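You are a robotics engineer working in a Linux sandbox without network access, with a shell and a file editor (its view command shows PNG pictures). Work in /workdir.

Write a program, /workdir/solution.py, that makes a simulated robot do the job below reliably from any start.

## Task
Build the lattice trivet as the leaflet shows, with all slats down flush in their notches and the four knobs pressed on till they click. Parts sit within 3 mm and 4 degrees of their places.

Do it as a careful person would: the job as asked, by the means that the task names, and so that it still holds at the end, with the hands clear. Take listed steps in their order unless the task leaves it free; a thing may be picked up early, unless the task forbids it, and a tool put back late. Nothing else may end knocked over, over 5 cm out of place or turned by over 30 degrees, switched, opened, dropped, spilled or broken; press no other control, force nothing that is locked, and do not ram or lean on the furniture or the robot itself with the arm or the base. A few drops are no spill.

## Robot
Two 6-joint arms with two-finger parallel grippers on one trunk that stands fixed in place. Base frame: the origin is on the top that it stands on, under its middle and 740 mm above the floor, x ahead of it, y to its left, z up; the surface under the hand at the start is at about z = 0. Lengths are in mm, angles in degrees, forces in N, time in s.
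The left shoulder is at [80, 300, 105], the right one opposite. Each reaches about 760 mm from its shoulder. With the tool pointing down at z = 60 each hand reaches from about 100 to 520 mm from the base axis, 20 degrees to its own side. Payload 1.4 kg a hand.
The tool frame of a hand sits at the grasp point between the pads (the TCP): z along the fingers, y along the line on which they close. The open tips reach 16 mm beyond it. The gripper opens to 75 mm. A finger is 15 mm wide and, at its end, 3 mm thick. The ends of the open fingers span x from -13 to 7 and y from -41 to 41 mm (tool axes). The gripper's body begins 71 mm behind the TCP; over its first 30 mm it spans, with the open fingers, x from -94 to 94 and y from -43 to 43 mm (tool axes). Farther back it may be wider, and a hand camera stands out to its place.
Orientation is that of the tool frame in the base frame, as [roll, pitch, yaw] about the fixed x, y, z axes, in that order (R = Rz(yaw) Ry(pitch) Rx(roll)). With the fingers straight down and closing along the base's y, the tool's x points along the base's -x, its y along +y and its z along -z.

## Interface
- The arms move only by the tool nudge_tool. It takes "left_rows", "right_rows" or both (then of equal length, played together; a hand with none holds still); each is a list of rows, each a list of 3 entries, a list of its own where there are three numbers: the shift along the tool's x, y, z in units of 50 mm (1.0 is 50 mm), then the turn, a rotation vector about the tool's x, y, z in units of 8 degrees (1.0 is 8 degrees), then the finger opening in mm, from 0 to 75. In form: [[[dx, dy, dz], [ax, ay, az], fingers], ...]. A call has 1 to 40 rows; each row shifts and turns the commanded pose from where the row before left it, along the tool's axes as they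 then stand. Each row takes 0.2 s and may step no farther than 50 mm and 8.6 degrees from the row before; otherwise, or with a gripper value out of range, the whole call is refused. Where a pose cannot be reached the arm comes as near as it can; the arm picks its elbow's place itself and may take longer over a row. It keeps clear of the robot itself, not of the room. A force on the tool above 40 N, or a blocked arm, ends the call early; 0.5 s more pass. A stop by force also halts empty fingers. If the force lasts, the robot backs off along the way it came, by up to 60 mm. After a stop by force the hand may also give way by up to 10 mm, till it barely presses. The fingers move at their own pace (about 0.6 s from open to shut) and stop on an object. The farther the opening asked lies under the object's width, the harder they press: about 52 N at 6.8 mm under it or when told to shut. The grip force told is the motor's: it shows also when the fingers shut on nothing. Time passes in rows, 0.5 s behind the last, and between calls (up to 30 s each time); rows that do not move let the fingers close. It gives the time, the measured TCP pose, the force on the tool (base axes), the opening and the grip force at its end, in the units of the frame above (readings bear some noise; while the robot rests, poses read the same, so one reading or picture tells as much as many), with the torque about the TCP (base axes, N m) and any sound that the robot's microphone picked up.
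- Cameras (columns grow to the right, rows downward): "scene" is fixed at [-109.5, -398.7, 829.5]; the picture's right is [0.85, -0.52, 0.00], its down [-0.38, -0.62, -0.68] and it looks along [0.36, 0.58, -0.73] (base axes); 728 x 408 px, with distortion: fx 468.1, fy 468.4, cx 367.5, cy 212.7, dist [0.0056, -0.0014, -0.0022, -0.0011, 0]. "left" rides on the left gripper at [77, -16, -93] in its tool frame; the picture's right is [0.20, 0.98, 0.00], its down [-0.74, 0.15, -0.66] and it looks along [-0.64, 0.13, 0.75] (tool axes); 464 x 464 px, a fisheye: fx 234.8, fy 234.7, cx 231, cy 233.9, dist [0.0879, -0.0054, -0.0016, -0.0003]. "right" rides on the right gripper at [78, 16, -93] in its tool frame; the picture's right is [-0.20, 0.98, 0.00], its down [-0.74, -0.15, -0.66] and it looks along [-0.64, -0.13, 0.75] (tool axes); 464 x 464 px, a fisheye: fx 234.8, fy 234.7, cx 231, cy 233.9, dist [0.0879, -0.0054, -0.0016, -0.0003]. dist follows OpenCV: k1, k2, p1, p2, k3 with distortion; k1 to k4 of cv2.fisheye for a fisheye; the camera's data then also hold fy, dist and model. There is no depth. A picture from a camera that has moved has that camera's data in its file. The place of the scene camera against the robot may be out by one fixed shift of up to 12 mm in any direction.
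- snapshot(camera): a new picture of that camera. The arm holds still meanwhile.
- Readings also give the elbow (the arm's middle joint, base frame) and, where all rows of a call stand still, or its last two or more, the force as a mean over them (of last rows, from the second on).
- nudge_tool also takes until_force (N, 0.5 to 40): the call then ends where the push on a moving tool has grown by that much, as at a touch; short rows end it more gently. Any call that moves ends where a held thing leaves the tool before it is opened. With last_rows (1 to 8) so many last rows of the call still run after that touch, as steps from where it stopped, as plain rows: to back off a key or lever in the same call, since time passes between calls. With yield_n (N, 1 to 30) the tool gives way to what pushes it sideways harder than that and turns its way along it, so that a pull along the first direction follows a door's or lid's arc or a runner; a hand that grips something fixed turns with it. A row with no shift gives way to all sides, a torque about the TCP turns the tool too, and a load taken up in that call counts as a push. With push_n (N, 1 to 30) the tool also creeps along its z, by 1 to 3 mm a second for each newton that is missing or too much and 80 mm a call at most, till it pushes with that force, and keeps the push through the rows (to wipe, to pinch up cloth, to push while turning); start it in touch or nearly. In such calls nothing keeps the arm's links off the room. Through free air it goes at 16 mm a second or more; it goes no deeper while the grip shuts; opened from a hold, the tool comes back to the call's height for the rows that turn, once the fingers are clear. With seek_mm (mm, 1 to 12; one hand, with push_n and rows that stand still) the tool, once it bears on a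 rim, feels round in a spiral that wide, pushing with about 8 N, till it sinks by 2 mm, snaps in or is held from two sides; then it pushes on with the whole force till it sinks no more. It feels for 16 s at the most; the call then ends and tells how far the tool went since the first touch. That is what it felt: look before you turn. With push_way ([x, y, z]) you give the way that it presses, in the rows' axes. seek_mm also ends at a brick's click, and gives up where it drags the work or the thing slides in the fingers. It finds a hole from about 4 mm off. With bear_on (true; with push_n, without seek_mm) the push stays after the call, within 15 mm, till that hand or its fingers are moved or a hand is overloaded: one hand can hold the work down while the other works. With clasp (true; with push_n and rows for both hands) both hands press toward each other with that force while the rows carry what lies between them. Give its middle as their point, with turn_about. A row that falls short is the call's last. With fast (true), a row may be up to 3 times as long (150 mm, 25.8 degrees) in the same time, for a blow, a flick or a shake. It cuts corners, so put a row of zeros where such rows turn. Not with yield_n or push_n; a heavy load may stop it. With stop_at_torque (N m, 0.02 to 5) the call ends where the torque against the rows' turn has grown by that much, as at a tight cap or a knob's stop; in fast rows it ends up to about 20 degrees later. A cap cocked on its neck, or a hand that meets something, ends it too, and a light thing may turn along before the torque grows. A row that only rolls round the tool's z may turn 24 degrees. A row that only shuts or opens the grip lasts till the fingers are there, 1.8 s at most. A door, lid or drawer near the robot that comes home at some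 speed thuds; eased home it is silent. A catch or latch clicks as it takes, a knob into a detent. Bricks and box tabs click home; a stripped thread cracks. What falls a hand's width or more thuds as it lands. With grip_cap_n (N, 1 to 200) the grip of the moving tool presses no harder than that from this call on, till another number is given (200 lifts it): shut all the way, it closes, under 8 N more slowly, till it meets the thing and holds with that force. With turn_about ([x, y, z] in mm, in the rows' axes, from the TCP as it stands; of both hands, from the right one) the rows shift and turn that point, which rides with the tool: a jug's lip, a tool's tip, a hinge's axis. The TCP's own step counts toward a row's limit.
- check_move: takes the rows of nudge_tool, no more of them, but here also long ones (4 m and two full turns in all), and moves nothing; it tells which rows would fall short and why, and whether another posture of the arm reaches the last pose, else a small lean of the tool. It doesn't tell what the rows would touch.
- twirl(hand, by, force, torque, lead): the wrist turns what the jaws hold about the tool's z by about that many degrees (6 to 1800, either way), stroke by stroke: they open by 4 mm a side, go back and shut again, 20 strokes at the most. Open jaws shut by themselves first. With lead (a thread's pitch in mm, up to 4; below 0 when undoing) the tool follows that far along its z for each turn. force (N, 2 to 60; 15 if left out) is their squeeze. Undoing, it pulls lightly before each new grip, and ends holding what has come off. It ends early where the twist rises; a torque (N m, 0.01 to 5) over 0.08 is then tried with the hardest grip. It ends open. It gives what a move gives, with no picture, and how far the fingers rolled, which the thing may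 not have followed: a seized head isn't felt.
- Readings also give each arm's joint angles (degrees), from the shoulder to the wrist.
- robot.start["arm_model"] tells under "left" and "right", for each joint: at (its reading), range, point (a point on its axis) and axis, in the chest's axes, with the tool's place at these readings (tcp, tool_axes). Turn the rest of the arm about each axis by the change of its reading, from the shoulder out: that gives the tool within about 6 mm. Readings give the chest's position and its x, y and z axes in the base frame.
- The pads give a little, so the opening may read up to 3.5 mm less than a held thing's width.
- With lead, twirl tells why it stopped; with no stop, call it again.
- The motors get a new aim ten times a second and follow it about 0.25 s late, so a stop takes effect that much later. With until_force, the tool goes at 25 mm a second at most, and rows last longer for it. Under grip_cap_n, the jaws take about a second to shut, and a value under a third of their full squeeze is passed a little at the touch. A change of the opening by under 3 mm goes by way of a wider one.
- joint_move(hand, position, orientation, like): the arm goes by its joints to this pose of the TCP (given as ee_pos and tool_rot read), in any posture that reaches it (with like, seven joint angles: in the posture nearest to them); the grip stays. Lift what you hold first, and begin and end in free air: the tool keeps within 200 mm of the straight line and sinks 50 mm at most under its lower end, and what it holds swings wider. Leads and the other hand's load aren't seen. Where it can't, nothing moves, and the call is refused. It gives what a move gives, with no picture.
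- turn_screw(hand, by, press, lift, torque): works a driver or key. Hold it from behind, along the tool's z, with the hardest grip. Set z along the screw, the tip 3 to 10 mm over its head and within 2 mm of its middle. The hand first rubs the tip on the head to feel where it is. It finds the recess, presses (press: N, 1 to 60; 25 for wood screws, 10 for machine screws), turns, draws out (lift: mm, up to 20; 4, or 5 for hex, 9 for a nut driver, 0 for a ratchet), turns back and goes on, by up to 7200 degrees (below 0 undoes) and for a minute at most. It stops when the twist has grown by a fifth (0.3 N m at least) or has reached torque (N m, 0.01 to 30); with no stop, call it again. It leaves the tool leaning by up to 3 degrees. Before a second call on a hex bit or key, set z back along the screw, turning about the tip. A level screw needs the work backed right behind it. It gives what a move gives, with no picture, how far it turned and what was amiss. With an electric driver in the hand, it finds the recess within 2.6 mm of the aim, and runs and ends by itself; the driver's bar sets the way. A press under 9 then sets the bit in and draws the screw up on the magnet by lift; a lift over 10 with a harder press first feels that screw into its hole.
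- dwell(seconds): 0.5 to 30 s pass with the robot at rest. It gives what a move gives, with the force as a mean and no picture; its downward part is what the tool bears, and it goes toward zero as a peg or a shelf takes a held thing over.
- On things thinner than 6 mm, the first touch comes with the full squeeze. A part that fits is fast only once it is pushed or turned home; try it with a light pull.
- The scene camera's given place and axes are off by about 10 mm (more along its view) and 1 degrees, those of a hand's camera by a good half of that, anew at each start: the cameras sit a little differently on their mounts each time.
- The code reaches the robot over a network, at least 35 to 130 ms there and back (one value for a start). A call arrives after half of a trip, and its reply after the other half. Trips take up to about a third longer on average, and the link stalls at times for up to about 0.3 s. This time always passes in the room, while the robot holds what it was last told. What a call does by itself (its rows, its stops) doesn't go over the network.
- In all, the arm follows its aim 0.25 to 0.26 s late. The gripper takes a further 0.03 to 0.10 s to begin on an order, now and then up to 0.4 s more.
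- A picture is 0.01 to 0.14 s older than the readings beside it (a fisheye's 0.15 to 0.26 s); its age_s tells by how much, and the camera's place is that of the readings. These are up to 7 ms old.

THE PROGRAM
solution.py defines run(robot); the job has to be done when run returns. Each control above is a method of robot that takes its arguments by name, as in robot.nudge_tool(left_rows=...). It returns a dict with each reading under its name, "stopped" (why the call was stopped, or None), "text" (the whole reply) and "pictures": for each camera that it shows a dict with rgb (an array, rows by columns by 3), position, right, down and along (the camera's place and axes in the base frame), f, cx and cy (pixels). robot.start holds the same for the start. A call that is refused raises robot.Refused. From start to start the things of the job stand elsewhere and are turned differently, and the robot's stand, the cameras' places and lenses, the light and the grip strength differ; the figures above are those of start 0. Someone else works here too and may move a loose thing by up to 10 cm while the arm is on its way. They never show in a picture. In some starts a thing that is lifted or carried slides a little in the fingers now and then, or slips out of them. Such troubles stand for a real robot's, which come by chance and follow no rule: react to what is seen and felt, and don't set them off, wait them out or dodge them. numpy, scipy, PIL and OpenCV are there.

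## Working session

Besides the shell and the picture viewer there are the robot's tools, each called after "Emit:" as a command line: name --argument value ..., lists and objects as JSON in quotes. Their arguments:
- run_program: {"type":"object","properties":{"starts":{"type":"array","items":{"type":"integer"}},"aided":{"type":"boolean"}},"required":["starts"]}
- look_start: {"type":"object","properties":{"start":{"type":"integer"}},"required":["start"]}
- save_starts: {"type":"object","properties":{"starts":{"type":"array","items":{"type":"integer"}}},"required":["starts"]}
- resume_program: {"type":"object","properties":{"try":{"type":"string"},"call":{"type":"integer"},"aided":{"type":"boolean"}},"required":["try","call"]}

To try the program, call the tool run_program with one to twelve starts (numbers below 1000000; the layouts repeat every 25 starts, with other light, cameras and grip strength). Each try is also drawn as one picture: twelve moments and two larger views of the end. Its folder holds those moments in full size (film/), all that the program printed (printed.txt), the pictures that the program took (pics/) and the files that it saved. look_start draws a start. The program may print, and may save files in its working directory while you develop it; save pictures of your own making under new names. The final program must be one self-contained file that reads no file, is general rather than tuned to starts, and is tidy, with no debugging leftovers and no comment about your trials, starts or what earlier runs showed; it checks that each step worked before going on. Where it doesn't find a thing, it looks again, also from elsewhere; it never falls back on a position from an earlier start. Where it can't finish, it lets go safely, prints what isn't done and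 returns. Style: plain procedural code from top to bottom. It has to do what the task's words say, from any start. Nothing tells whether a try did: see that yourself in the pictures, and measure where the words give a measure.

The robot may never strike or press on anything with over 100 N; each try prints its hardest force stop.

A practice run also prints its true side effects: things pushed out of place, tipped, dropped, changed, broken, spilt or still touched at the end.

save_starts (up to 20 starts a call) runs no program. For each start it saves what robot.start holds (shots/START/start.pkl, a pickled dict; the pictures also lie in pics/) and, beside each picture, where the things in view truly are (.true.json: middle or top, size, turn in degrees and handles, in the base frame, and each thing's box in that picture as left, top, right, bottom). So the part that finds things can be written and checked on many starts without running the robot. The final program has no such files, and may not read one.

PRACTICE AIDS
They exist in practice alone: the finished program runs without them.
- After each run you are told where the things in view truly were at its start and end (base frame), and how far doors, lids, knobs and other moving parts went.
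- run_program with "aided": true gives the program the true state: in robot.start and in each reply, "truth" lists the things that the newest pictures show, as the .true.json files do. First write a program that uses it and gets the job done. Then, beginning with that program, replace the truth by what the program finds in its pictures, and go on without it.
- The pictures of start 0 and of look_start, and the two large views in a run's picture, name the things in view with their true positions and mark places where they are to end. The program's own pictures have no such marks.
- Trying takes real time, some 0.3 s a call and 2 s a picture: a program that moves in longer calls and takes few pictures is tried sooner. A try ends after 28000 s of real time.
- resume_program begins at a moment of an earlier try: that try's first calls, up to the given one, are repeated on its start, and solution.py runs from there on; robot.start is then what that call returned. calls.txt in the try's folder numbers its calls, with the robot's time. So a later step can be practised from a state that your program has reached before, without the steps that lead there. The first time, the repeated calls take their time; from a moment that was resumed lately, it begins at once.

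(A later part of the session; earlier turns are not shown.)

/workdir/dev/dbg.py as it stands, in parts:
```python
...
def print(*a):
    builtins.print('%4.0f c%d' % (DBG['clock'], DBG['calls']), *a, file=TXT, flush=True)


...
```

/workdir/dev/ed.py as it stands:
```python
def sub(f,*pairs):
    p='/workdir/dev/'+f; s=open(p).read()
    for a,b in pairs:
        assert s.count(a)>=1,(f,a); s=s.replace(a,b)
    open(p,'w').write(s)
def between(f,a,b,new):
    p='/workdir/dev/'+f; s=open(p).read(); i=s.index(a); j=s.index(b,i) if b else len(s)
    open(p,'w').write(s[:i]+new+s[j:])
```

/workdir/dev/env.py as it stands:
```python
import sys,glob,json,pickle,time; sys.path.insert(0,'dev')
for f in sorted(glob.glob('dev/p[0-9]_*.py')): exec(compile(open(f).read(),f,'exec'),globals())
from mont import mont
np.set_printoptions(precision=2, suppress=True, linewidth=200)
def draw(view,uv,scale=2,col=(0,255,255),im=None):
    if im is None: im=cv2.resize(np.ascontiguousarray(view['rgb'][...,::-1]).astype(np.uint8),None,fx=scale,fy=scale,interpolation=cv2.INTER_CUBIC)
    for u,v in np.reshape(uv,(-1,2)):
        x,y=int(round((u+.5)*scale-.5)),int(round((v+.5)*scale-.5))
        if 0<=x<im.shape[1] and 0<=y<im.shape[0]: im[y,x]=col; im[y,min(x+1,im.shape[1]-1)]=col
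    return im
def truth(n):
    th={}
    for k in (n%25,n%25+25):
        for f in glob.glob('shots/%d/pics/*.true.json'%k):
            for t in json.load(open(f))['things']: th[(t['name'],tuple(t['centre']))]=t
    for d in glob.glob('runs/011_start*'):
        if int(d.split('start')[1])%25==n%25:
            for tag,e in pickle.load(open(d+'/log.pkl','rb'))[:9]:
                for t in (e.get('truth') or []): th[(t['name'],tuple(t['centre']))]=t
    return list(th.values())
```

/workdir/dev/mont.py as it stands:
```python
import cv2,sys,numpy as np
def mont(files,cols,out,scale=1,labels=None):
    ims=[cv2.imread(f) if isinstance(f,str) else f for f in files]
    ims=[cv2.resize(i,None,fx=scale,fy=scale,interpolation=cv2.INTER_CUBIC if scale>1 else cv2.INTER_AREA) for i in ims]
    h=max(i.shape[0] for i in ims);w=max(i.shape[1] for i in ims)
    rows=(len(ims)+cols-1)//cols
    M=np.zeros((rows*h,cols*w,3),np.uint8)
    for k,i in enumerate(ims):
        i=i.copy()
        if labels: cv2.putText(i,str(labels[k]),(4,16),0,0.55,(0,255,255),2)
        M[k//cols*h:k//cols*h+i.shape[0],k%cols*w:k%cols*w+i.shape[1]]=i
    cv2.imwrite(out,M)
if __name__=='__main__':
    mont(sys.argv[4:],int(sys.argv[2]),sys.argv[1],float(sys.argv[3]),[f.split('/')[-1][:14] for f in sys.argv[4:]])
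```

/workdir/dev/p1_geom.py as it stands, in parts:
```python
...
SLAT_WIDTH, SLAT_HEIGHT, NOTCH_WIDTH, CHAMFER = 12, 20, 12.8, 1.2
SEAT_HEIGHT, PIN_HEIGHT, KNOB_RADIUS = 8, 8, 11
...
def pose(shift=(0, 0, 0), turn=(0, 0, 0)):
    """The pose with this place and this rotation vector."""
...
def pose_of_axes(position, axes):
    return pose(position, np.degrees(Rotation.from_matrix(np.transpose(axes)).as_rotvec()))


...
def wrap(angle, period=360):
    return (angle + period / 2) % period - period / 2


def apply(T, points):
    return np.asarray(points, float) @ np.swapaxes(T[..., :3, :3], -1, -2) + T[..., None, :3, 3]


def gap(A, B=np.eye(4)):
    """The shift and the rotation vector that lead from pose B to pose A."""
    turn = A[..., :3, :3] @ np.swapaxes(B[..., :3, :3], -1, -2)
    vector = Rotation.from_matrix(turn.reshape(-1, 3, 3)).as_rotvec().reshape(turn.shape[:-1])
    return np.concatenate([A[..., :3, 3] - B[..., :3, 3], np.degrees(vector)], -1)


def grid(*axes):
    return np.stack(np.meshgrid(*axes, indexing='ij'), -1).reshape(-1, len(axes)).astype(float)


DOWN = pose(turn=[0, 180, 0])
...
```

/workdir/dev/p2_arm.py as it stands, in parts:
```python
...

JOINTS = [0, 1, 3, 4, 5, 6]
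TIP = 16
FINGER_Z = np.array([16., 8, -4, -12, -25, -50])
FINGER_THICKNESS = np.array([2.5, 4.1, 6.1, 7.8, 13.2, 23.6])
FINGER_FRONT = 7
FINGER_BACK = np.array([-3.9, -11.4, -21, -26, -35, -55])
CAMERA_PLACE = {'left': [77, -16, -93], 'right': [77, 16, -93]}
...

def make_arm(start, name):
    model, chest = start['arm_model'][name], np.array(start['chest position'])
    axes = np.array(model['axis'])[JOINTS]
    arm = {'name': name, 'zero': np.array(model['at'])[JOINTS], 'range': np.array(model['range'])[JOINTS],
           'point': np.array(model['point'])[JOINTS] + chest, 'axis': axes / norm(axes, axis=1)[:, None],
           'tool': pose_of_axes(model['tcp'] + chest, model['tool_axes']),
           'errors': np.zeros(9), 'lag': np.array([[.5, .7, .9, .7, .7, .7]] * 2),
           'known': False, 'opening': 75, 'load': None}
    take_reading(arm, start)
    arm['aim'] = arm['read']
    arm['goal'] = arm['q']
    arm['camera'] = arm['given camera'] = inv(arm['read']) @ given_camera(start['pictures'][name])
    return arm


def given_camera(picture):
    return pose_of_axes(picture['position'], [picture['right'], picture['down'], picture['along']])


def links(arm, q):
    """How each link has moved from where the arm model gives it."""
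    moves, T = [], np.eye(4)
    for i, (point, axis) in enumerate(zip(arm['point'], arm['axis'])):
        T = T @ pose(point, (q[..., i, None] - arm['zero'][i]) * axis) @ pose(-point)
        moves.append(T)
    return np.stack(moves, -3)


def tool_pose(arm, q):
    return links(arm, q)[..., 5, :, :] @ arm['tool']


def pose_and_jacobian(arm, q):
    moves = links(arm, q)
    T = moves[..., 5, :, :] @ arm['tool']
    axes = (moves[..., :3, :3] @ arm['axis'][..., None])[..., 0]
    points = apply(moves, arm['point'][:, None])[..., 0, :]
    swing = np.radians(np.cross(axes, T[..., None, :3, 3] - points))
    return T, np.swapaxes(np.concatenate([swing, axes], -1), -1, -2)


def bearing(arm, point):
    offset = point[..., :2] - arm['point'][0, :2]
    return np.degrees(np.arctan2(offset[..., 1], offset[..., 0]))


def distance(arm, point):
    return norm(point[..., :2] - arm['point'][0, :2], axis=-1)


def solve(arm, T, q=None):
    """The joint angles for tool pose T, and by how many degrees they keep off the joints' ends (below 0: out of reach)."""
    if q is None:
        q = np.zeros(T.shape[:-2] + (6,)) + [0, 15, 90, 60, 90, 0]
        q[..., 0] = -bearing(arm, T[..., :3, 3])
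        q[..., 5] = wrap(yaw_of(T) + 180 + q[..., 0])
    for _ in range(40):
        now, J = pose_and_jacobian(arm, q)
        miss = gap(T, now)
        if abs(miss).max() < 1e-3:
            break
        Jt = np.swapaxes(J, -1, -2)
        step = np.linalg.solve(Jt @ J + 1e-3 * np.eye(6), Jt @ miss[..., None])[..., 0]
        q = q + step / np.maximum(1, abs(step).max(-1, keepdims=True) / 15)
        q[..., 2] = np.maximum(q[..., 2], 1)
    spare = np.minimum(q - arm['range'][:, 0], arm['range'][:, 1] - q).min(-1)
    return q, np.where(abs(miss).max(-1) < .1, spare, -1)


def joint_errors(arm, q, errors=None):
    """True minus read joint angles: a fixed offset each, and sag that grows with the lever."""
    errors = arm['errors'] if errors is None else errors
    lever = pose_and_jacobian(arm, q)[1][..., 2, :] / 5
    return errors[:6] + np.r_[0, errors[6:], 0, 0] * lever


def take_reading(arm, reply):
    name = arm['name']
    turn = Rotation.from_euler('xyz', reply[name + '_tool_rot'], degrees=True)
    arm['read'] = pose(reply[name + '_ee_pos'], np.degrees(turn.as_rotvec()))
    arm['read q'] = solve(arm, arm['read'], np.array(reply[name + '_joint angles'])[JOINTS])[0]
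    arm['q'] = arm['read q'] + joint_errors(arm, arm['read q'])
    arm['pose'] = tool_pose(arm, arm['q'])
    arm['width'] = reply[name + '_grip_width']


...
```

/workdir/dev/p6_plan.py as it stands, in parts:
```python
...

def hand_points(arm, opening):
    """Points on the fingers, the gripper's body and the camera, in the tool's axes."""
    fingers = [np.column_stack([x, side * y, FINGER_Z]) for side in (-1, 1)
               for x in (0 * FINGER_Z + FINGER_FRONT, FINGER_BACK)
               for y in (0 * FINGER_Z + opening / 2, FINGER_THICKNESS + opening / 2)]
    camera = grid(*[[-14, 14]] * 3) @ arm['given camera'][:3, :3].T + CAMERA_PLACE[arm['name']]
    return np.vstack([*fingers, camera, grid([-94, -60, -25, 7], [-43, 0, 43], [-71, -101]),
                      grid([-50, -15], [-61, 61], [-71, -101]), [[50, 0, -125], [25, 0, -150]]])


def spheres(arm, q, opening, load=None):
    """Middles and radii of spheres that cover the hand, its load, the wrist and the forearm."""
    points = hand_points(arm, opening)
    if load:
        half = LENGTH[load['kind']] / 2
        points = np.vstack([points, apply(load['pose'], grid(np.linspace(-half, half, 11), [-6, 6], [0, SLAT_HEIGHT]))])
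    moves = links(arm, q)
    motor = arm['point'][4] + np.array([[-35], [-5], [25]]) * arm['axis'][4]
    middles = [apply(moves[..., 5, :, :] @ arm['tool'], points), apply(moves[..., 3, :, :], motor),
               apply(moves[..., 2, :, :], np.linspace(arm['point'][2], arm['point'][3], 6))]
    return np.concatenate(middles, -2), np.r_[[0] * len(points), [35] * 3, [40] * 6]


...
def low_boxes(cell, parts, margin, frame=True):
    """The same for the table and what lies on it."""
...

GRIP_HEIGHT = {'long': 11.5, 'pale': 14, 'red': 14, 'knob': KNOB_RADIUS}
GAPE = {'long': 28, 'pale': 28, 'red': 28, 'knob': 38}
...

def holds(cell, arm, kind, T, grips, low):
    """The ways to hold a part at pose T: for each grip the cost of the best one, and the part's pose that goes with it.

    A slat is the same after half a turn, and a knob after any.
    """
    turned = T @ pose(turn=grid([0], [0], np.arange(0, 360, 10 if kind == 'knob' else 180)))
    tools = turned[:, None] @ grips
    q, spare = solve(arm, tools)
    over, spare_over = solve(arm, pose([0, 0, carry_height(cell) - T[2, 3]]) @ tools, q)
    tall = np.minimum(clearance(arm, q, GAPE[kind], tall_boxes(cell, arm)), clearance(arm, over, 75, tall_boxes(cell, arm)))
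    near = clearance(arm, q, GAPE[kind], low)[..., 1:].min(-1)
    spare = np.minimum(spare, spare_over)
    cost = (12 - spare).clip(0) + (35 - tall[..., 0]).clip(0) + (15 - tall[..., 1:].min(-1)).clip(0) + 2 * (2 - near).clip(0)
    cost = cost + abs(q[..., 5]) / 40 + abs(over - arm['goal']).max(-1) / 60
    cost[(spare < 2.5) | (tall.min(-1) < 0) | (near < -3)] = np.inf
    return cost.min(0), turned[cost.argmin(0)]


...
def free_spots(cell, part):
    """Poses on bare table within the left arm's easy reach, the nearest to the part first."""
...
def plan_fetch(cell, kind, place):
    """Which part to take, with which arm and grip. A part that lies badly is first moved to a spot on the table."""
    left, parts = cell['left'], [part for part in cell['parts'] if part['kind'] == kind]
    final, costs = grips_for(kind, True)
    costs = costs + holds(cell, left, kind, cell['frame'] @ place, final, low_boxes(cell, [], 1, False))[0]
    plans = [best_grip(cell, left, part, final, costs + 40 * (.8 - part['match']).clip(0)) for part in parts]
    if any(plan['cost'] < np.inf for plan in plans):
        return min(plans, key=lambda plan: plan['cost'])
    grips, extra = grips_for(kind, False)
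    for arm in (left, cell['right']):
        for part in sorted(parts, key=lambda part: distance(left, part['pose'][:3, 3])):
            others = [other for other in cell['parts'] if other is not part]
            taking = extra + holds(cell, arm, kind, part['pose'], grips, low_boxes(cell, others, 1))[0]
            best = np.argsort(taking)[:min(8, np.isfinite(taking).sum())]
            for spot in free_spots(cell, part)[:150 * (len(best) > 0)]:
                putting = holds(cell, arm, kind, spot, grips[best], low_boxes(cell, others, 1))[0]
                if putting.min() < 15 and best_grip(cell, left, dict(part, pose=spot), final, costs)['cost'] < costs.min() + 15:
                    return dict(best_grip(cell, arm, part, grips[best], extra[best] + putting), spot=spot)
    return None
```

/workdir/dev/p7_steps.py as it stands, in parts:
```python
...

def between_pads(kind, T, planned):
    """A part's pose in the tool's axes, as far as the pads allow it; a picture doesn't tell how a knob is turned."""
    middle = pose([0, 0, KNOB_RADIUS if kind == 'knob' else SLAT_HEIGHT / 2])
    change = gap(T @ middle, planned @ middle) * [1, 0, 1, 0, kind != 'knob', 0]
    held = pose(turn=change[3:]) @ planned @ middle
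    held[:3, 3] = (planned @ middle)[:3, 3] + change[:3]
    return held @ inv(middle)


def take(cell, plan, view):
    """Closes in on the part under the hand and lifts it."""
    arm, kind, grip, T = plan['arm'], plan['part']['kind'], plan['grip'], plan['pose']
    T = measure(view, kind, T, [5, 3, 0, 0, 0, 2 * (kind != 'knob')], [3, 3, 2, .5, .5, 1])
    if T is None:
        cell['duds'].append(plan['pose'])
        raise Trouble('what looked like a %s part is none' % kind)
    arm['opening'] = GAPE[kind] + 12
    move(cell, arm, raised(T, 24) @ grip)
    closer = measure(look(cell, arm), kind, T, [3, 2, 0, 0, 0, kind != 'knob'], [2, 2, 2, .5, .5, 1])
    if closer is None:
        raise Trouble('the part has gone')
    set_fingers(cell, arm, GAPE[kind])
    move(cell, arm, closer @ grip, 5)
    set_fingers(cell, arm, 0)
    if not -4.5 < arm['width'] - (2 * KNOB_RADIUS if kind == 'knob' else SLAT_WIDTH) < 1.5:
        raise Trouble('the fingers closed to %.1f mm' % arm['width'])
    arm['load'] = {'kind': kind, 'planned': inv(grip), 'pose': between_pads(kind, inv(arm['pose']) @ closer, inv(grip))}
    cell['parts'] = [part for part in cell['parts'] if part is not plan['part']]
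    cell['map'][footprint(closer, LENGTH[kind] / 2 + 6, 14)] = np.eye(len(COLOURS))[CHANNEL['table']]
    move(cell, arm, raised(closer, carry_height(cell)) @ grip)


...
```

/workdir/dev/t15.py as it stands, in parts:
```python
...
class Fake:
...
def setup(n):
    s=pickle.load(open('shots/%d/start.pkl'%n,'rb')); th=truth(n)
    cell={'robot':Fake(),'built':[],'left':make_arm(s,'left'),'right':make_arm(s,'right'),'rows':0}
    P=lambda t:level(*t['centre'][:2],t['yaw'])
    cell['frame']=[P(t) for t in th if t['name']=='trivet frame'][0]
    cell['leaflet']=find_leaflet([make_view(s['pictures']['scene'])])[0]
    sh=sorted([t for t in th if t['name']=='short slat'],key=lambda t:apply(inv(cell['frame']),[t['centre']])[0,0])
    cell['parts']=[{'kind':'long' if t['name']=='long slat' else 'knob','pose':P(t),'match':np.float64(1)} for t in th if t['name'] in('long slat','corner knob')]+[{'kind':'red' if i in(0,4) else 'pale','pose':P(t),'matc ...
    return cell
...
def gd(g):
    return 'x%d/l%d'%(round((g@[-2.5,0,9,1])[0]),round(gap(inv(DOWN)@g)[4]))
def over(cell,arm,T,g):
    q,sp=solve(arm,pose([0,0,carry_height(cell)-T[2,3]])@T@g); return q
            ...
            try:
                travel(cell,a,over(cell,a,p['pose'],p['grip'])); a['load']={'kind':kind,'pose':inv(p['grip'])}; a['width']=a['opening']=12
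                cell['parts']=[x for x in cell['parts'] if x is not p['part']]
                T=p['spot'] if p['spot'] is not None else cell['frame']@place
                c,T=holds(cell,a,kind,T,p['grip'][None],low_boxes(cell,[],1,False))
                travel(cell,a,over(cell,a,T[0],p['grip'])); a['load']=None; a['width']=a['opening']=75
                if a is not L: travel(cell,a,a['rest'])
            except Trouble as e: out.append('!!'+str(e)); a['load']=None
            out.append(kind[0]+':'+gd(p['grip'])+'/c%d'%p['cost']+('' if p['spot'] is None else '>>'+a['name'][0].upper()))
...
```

View /workdir/dev/a.png

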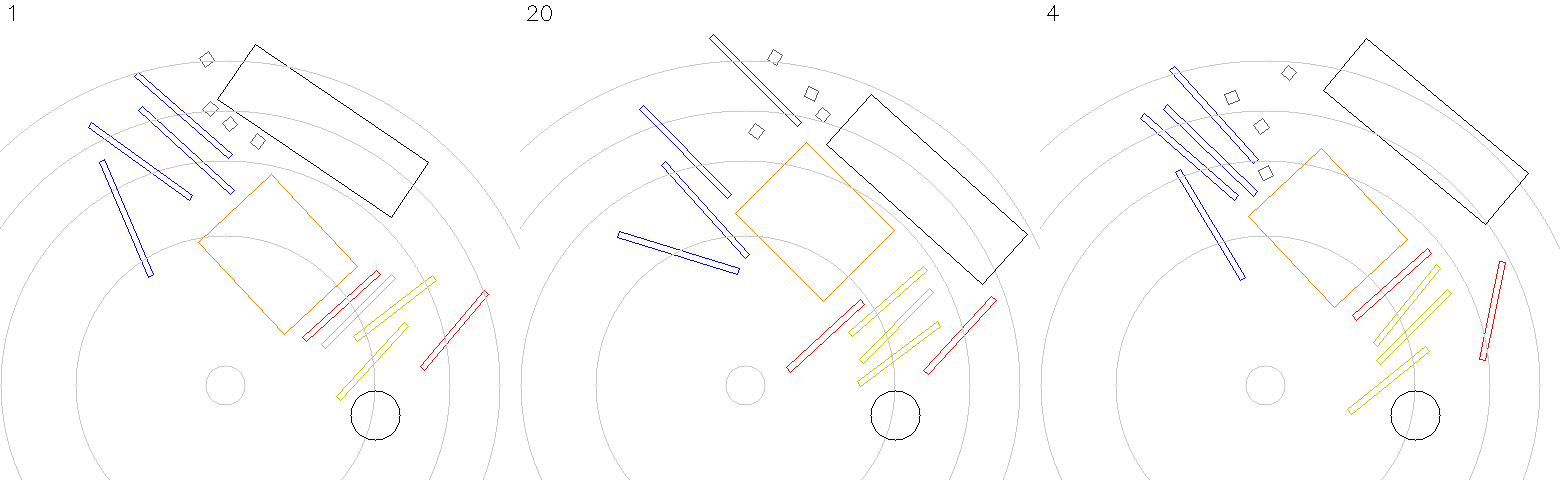

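```bash
cd /workdir; python3 - <<'E'
exec(open('dev/ed.py').read())
between('p6_plan.py','def hand_points','def spheres','''def hand_points(arm, opening):
    """Points on the fingers, the gripper's body and the camera, in the tool's axes."""
    fingers = [np.column_stack([x, side * y, FINGER_Z]) for side in (-1, 1)
               for x in (0 * FINGER_Z + FINGER_FRONT, FINGER_BACK)
               for y in (0 * FINGER_Z + opening / 2, FINGER_THICKNESS + opening / 2)]
    camera = grid(*[[-14, 14]] * 3) @ arm['given camera'][:3, :3].T + CAMERA_PLACE[arm['name']]
    body = grid([-94, -60, -25, 7], [-43, 0, 43], [-71, -101])
    return np.vstack([*fingers, camera, body, [[50, 0, -125], [25, 0, -150]]])


''')
between('p6_plan.py','GRIP_HEIGHT =','def holds','''GRIP_HEIGHT = {'long': 11.5, 'pale': 17, 'red': 17, 'knob': KNOB_RADIUS}
GAPE = {'long': 28, 'pale': 28, 'red': 28, 'knob': 38}


def grips_for(kind, final):
    """Tool poses in a part's axes, and what each costs. Only the final ones let the part be put into the frame."""
    leans, tilts, height = np.arange(-15, 16, 5), [0], GRIP_HEIGHT[kind]
    offsets = {'long': {-19: 0, 19: 6}, 'knob': {0: 0}}.get(kind, {-35: 0, 1: 5, 37: 10})
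    if not final:
        leans, tilts, height = np.arange(-52, 21, 4 if kind == 'knob' else 8), np.arange(-16, 17, 8), KNOB_RADIUS
        offsets = {'long': [-100, -57, -19, 19, 57, 100], 'knob': [0]}.get(kind, [-80, -40, 0, 40, 80])
        offsets = {x: abs(x) / 10 for x in offsets}
    x, lean, tilt = grid(list(offsets), leans, tilts).T
    nil, steep = 0 * x, np.clip(-lean / 45, 0, 1)
    pad = np.column_stack([-2.5 + 3.5 * steep, nil, 9 + 2.5 * steep])
    grips = (pose(np.column_stack([x, nil, nil + height]), np.column_stack([tilt, nil, nil])) @ DOWN
             @ pose(turn=np.column_stack([nil, lean, nil])) @ pose(-pad))
    return grips, np.array([offsets[offset] for offset in x]) + abs(lean) / 2 + abs(tilt)


def between_pads(kind, T):
    """The pose that the pads leave to a part which lay at T in the tool's axes before they closed."""
    pad = apply(inv(T), [[0, 0, 9]])[0, 0]
    middle = pose([0, 0, KNOB_RADIUS] if kind == 'knob' else [pad, 0, SLAT_HEIGHT / 2])
    T = T @ middle
    turn = np.degrees(np.cross(T[:3, 1], [0, 1, 0])) * (kind != 'knob')
    return pose(T[:3, 3] * [1, 0, 1], turn) @ pose(turn=gap(T)[3:]) @ inv(middle)


''')
sub('p6_plan.py',("""            for spot in free_spots(cell, part)[:150 * (len(best) > 0)]:
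                putting = holds(cell, arm, kind, spot, grips[best], low_boxes(cell, others, 1))[0]
""","""            closed = np.array([inv(between_pads(kind, inv(grip))) for grip in grips[best]])
            for spot in free_spots(cell, part)[:150 * (len(best) > 0)]:
                putting = holds(cell, arm, kind, spot, closed, low_boxes(cell, others, 1))[0]
"""))
between('p7_steps.py','def between_pads','def take','')
sub('t15.py',("""    s=pickle.load(open('shots/%d/start.pkl'%n,'rb')); th=truth(n)
""","""    s=pickle.load(open('shots/%d/start.pkl'%n,'rb'))
    return dict(pickle.load(open('dev/lay.pkl','rb'))[n],robot=Fake(),built=[],left=make_arm(s,'left'),right=make_arm(s,'right'),rows=0)
"""),("'pose':inv(p['grip'])","'pose':between_pads(kind,inv(p['grip']))"),("holds(cell,a,kind,T,p['grip'][None]","holds(cell,a,kind,T,inv(a['load']['pose'])[None]"),("over(cell,a,T[0],p['grip'])","over(cell,a,T[0],inv(a['load']['pose']))"),
("return 'x%d/l%d'%(round((g@[-2.5,0,9,1])[0]),round(gap(inv(DOWN)@g)[4]))","return 'x%d/l%d/t%d'%(round((g@[-2.5,0,9,1])[0]),round(gap(inv(DOWN)@g)[4]),round(gap(inv(DOWN)@g)[3]))"),
("except Trouble as e: out.append('!!'+str(e));","except Trouble as e: out.append('!!'+str(e)+str(a['load'] is None));"))
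E
time python3 dev/t15.py 1 4 20 2>&1 | cut -c1-400
```

```text
1 65s 426 l:x-19/l0/t0/c2 l:x-18/l-10/t0/c8 l:x-18/l-10/t0/c8 l:x-99/l-12/t0/c20>>L l:x-19/l-5/t0/c6 p:x-35/l0/t0/c3 p:x-35/l0/t0/c2 p:x1/l0/t0/c10 r:x-35/l0/t0/c1 r:x-34/l-10/t0/c9 k:x1/l-20/t0/c25>>L k:x0/l-5/t0/c4 k:x1/l-24/t0/c24>>L k:x1/l-10/t0/c6 k:x1/l-32/t0/c29>>L k:x1/l-10/t0/c6 k:NONE
4 41s 427 l:x-19/l0/t0/c2 l:x-18/l-10/t0/c8 l:x-18/l-10/t0/c8 l:x-99/l-12/t0/c18>>L l:x-19/l-5/t0/c5 p:x-35/l0/t0/c3 p:x-35/l0/t0/c2 p:x-35/l5/t0/c19 r:x-35/l0/t0/c1 !!there is no free wayTrue r:x80/l-4/t-8/c32>>L r:x-35/l0/t0/c10 k:x0/l-5/t0/c3 k:x0/l15/t0/c19 k:x1/l-32/t0/c19>>L k:x1/l-10/t0/c6 k:x1/l-40/t0/c22>>L k:x1/l-15/t0/c9
20 46s 540 l:x-19/l0/t0/c3 l:x-19/l0/t0/c3 l:x-18/l-10/t0/c8 l:x-18/l-36/t8/c37>>L l:x-19/l-5/t0/c7 p:x-35/l0/t0/c3 p:x-35/l0/t0/c2 p:x-35/l0/t0/c4 r:x1/l0/t0/c6 r:x-34/l-15/t0/c14 k:x1/l-15/t0/c9 k:x0/l-52/t0/c59>>L k:x0/l0/t0/c7 k:x1/l-40/t0/c23>>L k:x1/l-10/t0/c6 k:x0/l-48/t0/c27>>L k:x1/l-15/t0/c10
real	2m34.264s
user	2m24.033s
sys	0m2.719s
```

```bash
cd /workdir; python3 -m cProfile -s cumtime dev/t15.py 4 2>&1 | grep -v "importlib\|__init__" | head -32 | cut -c1-150
```

```text
4 52s 427 l:x-19/l0/t0/c2 l:x-18/l-10/t0/c8 l:x-18/l-10/t0/c8 l:x-99/l-12/t0/c18>>L l:x-19/l-5/t0/c5 p:x-35/l0/t0/c3 p:x-35/l0/t0/c2 p:x-35/l5/t0/c19 
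         3802711 function calls (3786512 primitive calls) in 54.484 seconds

   Ordered by: cumulative time

   ncalls  tottime  percall  cumtime  percall filename:lineno(function)
    519/1    0.016    0.000   54.490   54.490 {built-in method builtins.exec}
        1    0.006    0.006   54.490   54.490 t15.py:1(<module>)
       91    0.069    0.001   42.720    0.469 p6_plan.py:133(holds)
       17    0.004    0.000   41.354    2.433 p6_plan.py:179(plan_fetch)
      461    1.861    0.004   29.915    0.065 p2_arm.py:63(solve)
     5528    2.390    0.000   19.171    0.003 p2_arm.py:45(pose_and_jacobian)
      483    3.694    0.008   17.821    0.037 p6_plan.py:55(clearance)
       46    0.007    0.000   17.406    0.378 p6_plan.py:156(best_grip)
     6680    7.047    0.001   15.361    0.002 p2_arm.py:32(links)
    87718    8.551    0.000    8.551    0.000 {method 'reduce' of 'numpy.ufunc' objects}
    83883    5.483    0.000    7.754    0.000 p1_geom.py:33(pose)
       33    0.015    0.000    6.959    0.211 p6_plan.py:74(travel)
     5753    3.881    0.001    6.554    0.001 p1_geom.py:64(gap)
    16488    5.680    0.000    5.846    0.000 p1_geom.py:60(apply)
    44925    0.099    0.000    5.513    0.000 {method 'max' of 'numpy.ndarray' objects}
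    44925    0.042    0.000    5.414    0.000 _methods.py:41(_amax)
      327    0.001    0.000    5.014    0.015 {built-in method builtins.all}
      762    0.003    0.000    5.014    0.007 p6_plan.py:94(<genexpr>)
      177    0.008    0.000    5.010    0.028 p6_plan.py:87(leg)
     9004    0.839    0.000    3.557    0.000 _linalg.py:2623(norm)
       17    0.140    0.008    2.537    0.149 t15.py:18(paint)
      698    0.162    0.000    2.512    0.004 p6_plan.py:13(spheres)
     5103    1.801    0.000    2.050    0.000 _linalg.py:382(solve)
      177    0.020    0.000    1.906    0.011 p4_move.py:57(swing)
      150    0.047    0.000    1.657    0.011 p5_find.py:96(footprint)
        1    0.001    0.001    1.651    1.651 <string>:1(<module>)
```

```bash
cd /workdir; cat > dev/t23.py <<'E'
exec(open('dev/env.py').read())
np.set_printoptions(precision=3, suppress=True)
for n in (0,1):
  s=pickle.load(open('shots/%d/start.pkl'%n,'rb'))
  for name in('left','right'):
    a=make_arm(s,name); q=np.array([0,0,90,0,90,0.]); M=links(a,q)
    print(name,a['range'].ravel()); print(np.hstack([apply(M,a['point'][:,None])[:,0]-a['point'][0]*[1,1,0],(M[:,:3,:3]@a['axis'][...,None])[...,0]])); print((pose(-a['point'][0]*[1,1,0])@tool_pose(a,q))[:3])
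E
python3 dev/t23.py
```

```text
left [-148.  173.  -88.  118.    2.  175.  -88.   88.    2.  178. -118.  118.]
[[  0.      0.     64.      0.      0.     -1.   ]
 [ 20.001   0.006 104.9    -0.      1.      0.   ]
 [ 19.974  -0.057 368.904  -0.      1.      0.   ]
 [265.004   0.029 428.929  -0.      1.      0.   ]
 [338.953   0.036 468.416   0.      0.      1.   ]
 [374.308   0.01  428.853  -1.     -0.      0.   ]]
[[ -0.     -0.      1.    505.291]
 [  0.      1.      0.      0.047]
 [ -1.      0.     -0.    384.87 ]]
right [-148.  173.  -88.  118.    2.  175.  -88.   88.    2.  178. -118.  118.]
[[  0.      0.     64.      0.      0.      1.   ]
 [ 20.001  -0.002 104.9     0.      1.     -0.   ]
 [ 20.037   0.062 368.923   0.      1.      0.   ]
 [265.029   0.018 428.917   0.      1.      0.   ]
 [339.026   0.026 468.383  -0.     -0.     -1.   ]
 [374.237  -0.008 428.846   1.     -0.     -0.   ]]
[[ -0.      0.      1.    505.313]
 [  0.      1.     -0.     -0.045]
 [ -1.      0.     -0.    384.909]]
left [-148.  173.  -88.  118.    2.  175.  -88.   88.    2.  178. -118.  118.]
[[  0.      0.     64.2     0.      0.     -1.   ]
 [ 20.026   0.012 105.1     0.      1.      0.   ]
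 [ 19.999  -0.007 369.129   0.      1.      0.   ]
 [264.987  -0.059 429.12    0.      1.     -0.   ]
 [338.996  -0.02  468.664  -0.      0.      1.   ]
 [374.297   0.016 429.14   -1.      0.     -0.   ]]
[[  0.      0.      1.    505.282]
 [  0.      1.     -0.      0.045]
 [ -1.      0.      0.    385.219]]
right [-148.  173.  -88.  118.    2.  175.  -88.   88.    2.  178. -118.  118.]
[[  0.      0.     64.2     0.      0.      1.   ]
 [ 20.024  -0.002 105.1     0.      1.      0.   ]
 [ 19.954   0.06  369.072   0.      1.      0.   ]
 [264.996   0.021 429.111   0.      1.      0.   ]
 [338.958   0.014 468.632   0.     -0.     -1.   ]
 [374.317   0.022 429.114   1.     -0.      0.   ]]
[[  0.      0.      1.    505.248]
 [ -0.      1.     -0.      0.013]
 [ -1.     -0.      0.    385.089]]
```

```bash
cd /workdir; python3 - <<'E'
exec(open('dev/ed.py').read())
between('p2_arm.py','def make_arm','def given_camera','''def make_arm(start, name):
    """The arm's model, restated for the posture HOME, in which all its axes lie along those of the base."""
    model, chest = start['arm_model'][name], np.array(start['chest position'])
    given = {'home': np.array(model['at'])[JOINTS], 'point': np.array(model['point'])[JOINTS] + chest,
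             'axis': np.array(model['axis'])[JOINTS], 'tool': pose_of_axes(model['tcp'] + chest, model['tool_axes'])}
    moves = links(given, HOME)
    points, tool = apply(moves, given['point'][:, None])[:, 0], tool_pose(given, HOME)
    points[:, 1] = tool[1, 3] = points[0, 1]
    points[5, 2] = points[3, 2]
    arm = {'name': name, 'home': HOME, 'range': np.array(model['range'])[JOINTS], 'point': points,
           'axis': np.round(moves[:, :3, :3] @ given['axis'][..., None])[..., 0], 'tool': pose(tool[:3, 3], [0, 90, 0]),
           'errors': np.zeros(9), 'lag': np.array([[.5, .7, .9, .7, .7, .7]] * 2), 'opening': 75, 'load': None}
    take_reading(arm, start)
    arm['aim'] = arm['read']
    arm['goal'] = arm['q']
    arm['camera'] = arm['given camera'] = inv(arm['read']) @ given_camera(start['pictures'][name])
    return arm


''')
between('p2_arm.py','def links','def tool_pose','''def links(arm, q):
    """How each link has moved from the posture in which the model is given."""
    moves = pose(arm['point'], (q - arm['home'])[..., None] * arm['axis']) @ pose(-arm['point'])
    for i in range(1, 6):
        moves[..., i, :, :] = moves[..., i - 1, :, :] @ moves[..., i, :, :]
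    return moves


''')
between('p2_arm.py','def pose_and_jacobian','def bearing','''def jacobian(arm, q):
    """How the tool shifts and turns for a degree of each joint."""
    moves = links(arm, q)
    tcp = (moves[..., 5, :, :] @ arm['tool'])[..., None, :3, 3]
    axes = (moves[..., :3, :3] @ arm['axis'][..., None])[..., 0]
    points = apply(moves, arm['point'][:, None])[..., 0, :]
    return np.swapaxes(np.concatenate([np.radians(np.cross(axes, tcp - points)), axes], -1), -1, -2)


''')
between('p2_arm.py','def solve','def joint_errors','''def solve(arm, T):
    """The joint angles for tool pose T, and by how many degrees they keep off their ends (below 0: out of reach).

    Points in the arm's upright plane are complex numbers: outwards and upwards.
    """
    foot, shoulder, elbow, bend = arm['point'][:4] @ [1, 0, 1j]
    upper, fore, hand = elbow - shoulder, bend - elbow, arm['point'][4, 0] - bend.real
    moved = T @ inv(arm['tool'])
    wrist = apply(moved, arm['point'][3:4] + [hand, 0, 0])[..., 0, :]
    azimuth = bearing(arm, wrist)
    M = (pose(turn=-azimuth[..., None] * [0, 0, 1]) @ moved)[..., :3, :3]
    pitch, yaw = np.arctan2(-M[..., 2, 0], M[..., 0, 0]), np.arcsin(M[..., 1, 0].clip(-1, 1))
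    span = foot.real + distance(arm, wrist) + 1j * wrist[..., 2] - hand * np.exp(-1j * pitch) - shoulder
    fold = np.arccos(np.clip((abs(span) ** 2 - abs(upper) ** 2 - abs(fore) ** 2) / 2 / abs(upper * fore), -1, 1))
    fold = fold - np.angle(upper / fore)
    lift = np.angle((upper + fore * np.exp(-1j * fold)) / span)
    turns = [np.radians(azimuth), lift, fold, pitch - lift - fold, yaw, np.arctan2(-M[..., 1, 2], M[..., 1, 1])]
    q = HOME + wrap(np.degrees(np.stack(turns, -1))) * arm['axis'].sum(1)
    spare = np.minimum(q - arm['range'][:, 0], arm['range'][:, 1] - q).min(-1)
    return q, np.minimum(spare, (abs(upper) + abs(fore) - abs(span)) / 2)


''')
sub('p2_arm.py',("pose_and_jacobian(arm, q)[1]","jacobian(arm, q)"),("solve(arm, arm['read'], np.array(reply[name + '_joint angles'])[JOINTS])[0]","solve(arm, arm['read'])[0]"),("JOINTS = [0, 1, 3, 4, 5, 6]\n","JOINTS = [0, 1, 3, 4, 5, 6]\nHOME = np.array([0., 0, 90, 0, 90, 0])\n"))
E
cat > dev/t23.py <<'E'
exec(open('dev/env.py').read())
rg=np.random.default_rng(0)
for n in (0,1,7):
  s=pickle.load(open('shots/%d/start.pkl'%n,'rb'))
  for name in('left','right'):
    a=make_arm(s,name); q=rg.uniform([-100,-20,20,-80,20,-110],[100,90,150,80,160,110],(5000,6))
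    t=time.time(); T=tool_pose(a,q); t1=time.time(); q2,sp=solve(a,T); ok=abs(q2-q).max(1)<1e-6
    print(ok.mean(),t1-t,time.time()-t1, a['read q']-np.array(s[name+'_joint angles'])[JOINTS], gap(tool_pose(a,a['read q']),a['read']))
E
python3 dev/t23.py
```

```text
0.9892 0.03904366493225098 0.01106119155883789 [-0.01 -0.06  0.01 -0.06 -0.   -0.01] [ 0. -0. -0.  0.  0.  0.]
0.9876 0.0318911075592041 0.01233053207397461 [-0.03 -0.06  0.03  0.02 -0.01  0.07] [-0.  0.  0.  0.  0.  0.]
0.9826 0.03292655944824219 0.010403156280517578 [ 0.02 -0.02  0.   -0.03 -0.02  0.02] [-0.  0.  0.  0. -0.  0.]
0.9884 0.03263378143310547 0.010262727737426758 [-0.01  0.    0.08  0.03 -0.04 -0.01] [ 0. -0.  0. -0. -0. -0.]
0.9872 0.03352022171020508 0.010543584823608398 [-0.09  0.01 -0.02 -0.01 -0.02 -0.09] [-0.  0.  0.  0. -0.  0.]
0.9894 0.03356146812438965 0.010551929473876953 [-0.03  0.05 -0.13  0.07 -0.01 -0.03] [-0. -0. -0. -0. -0. -0.]
```

```bash
cd /workdir; cp -r dev dev_v1; grep -h "TEXT\|STOP" runs/01[34]*/log.txt | cut -c1-220 | sort | uniq -c | sort -rn | head; grep -B1 -A12 "PLAN" runs/014_start5/log.txt | grep "fit v" | head -12; python3 - <<'E'
import json,glob
for t in json.load(open('shots/0/pics/000_scene.true.json'))['things']:
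    if 'knob' in t['name']: print(t); break
print(json.load(open('shots/0/pics/000_scene.true.json')).keys())
print(json.load(open('shots/0/pics/000_left.json')))
E
```

```text
  84 c32       fit v32 n523 hits 317 share 0.64 [-0.98  0.29 -0.51 -0.15 -0.71 -0.09]
  89 c34       fit v34 n511 hits 306 share 0.71 [-1.18 -0.13 -0.7  -0.35 -0.33 -0.34]
 111 c43       fit v43 n502 hits 132 share 0.70 [-0.84 -0.    1.84  0.27  0.31  0.44]
 111 c43       fit v43 n2130 hits 913 share 0.78 [ 0.05 -0.83 -0.94 -0.5   0.09 -0.04]
 146 c60       fit v60 n522 hits 341 share 0.68 [-0.51  0.41 -0.9  -0.24 -0.62 -0.05]
 151 c62       fit v62 n511 hits 309 share 0.71 [-0.89 -0.05 -0.45 -0.31 -0.44 -0.25]
 172 c71       fit v71 n502 hits 126 share 0.68 [-1.29 -0.07  1.93  0.21  0.45  0.57]
 172 c71       fit v71 n2049 hits 1058 share 0.79 [-0.03 -0.61 -0.04 -0.6   0.22 -0.03]
 208 c88       fit v88 n522 hits 324 share 0.66 [-0.39  0.26 -1.02 -0.17 -0.19  0.06]
 213 c90       fit v90 n511 hits 286 share 0.65 [-0.83  0.01 -0.89 -0.22 -0.33 -0.2 ]
 236 c99       fit v99 n502 hits 132 share 0.71 [-0.51 -0.13  1.6   0.1   0.51  0.41]
 236 c99       fit v99 n1955 hits 1055 share 0.78 [-0.19 -0.22  0.85 -0.43  0.41  0.09]
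{'name': 'corner knob', 'centre': [435.0, 531.0, 11.0], 'size': [22.0, 21.0, 22.0], 'yaw': 125.0, 'tilt': 0, 'foot_top_z': [0.0, 22.0], 'box': [354, 124, 362, 134]}
dict_keys(['time_s', 'things'])
{'position': [319.9, 279.4, 222.5], 'right': [-0.2063, 0.9784, -0.0111], 'down': [0.7406, 0.1636, 0.6518], 'along': [0.6395, 0.1263, -0.7584], 'f': 234.8, 'cx': 231.0, 'cy': 233.9, 'fy': 234.7, 'dist': [0.0879, -0.0054, -0.0016, -0.0003], 'model': 'fisheye', 'age_s': 0.206}
```

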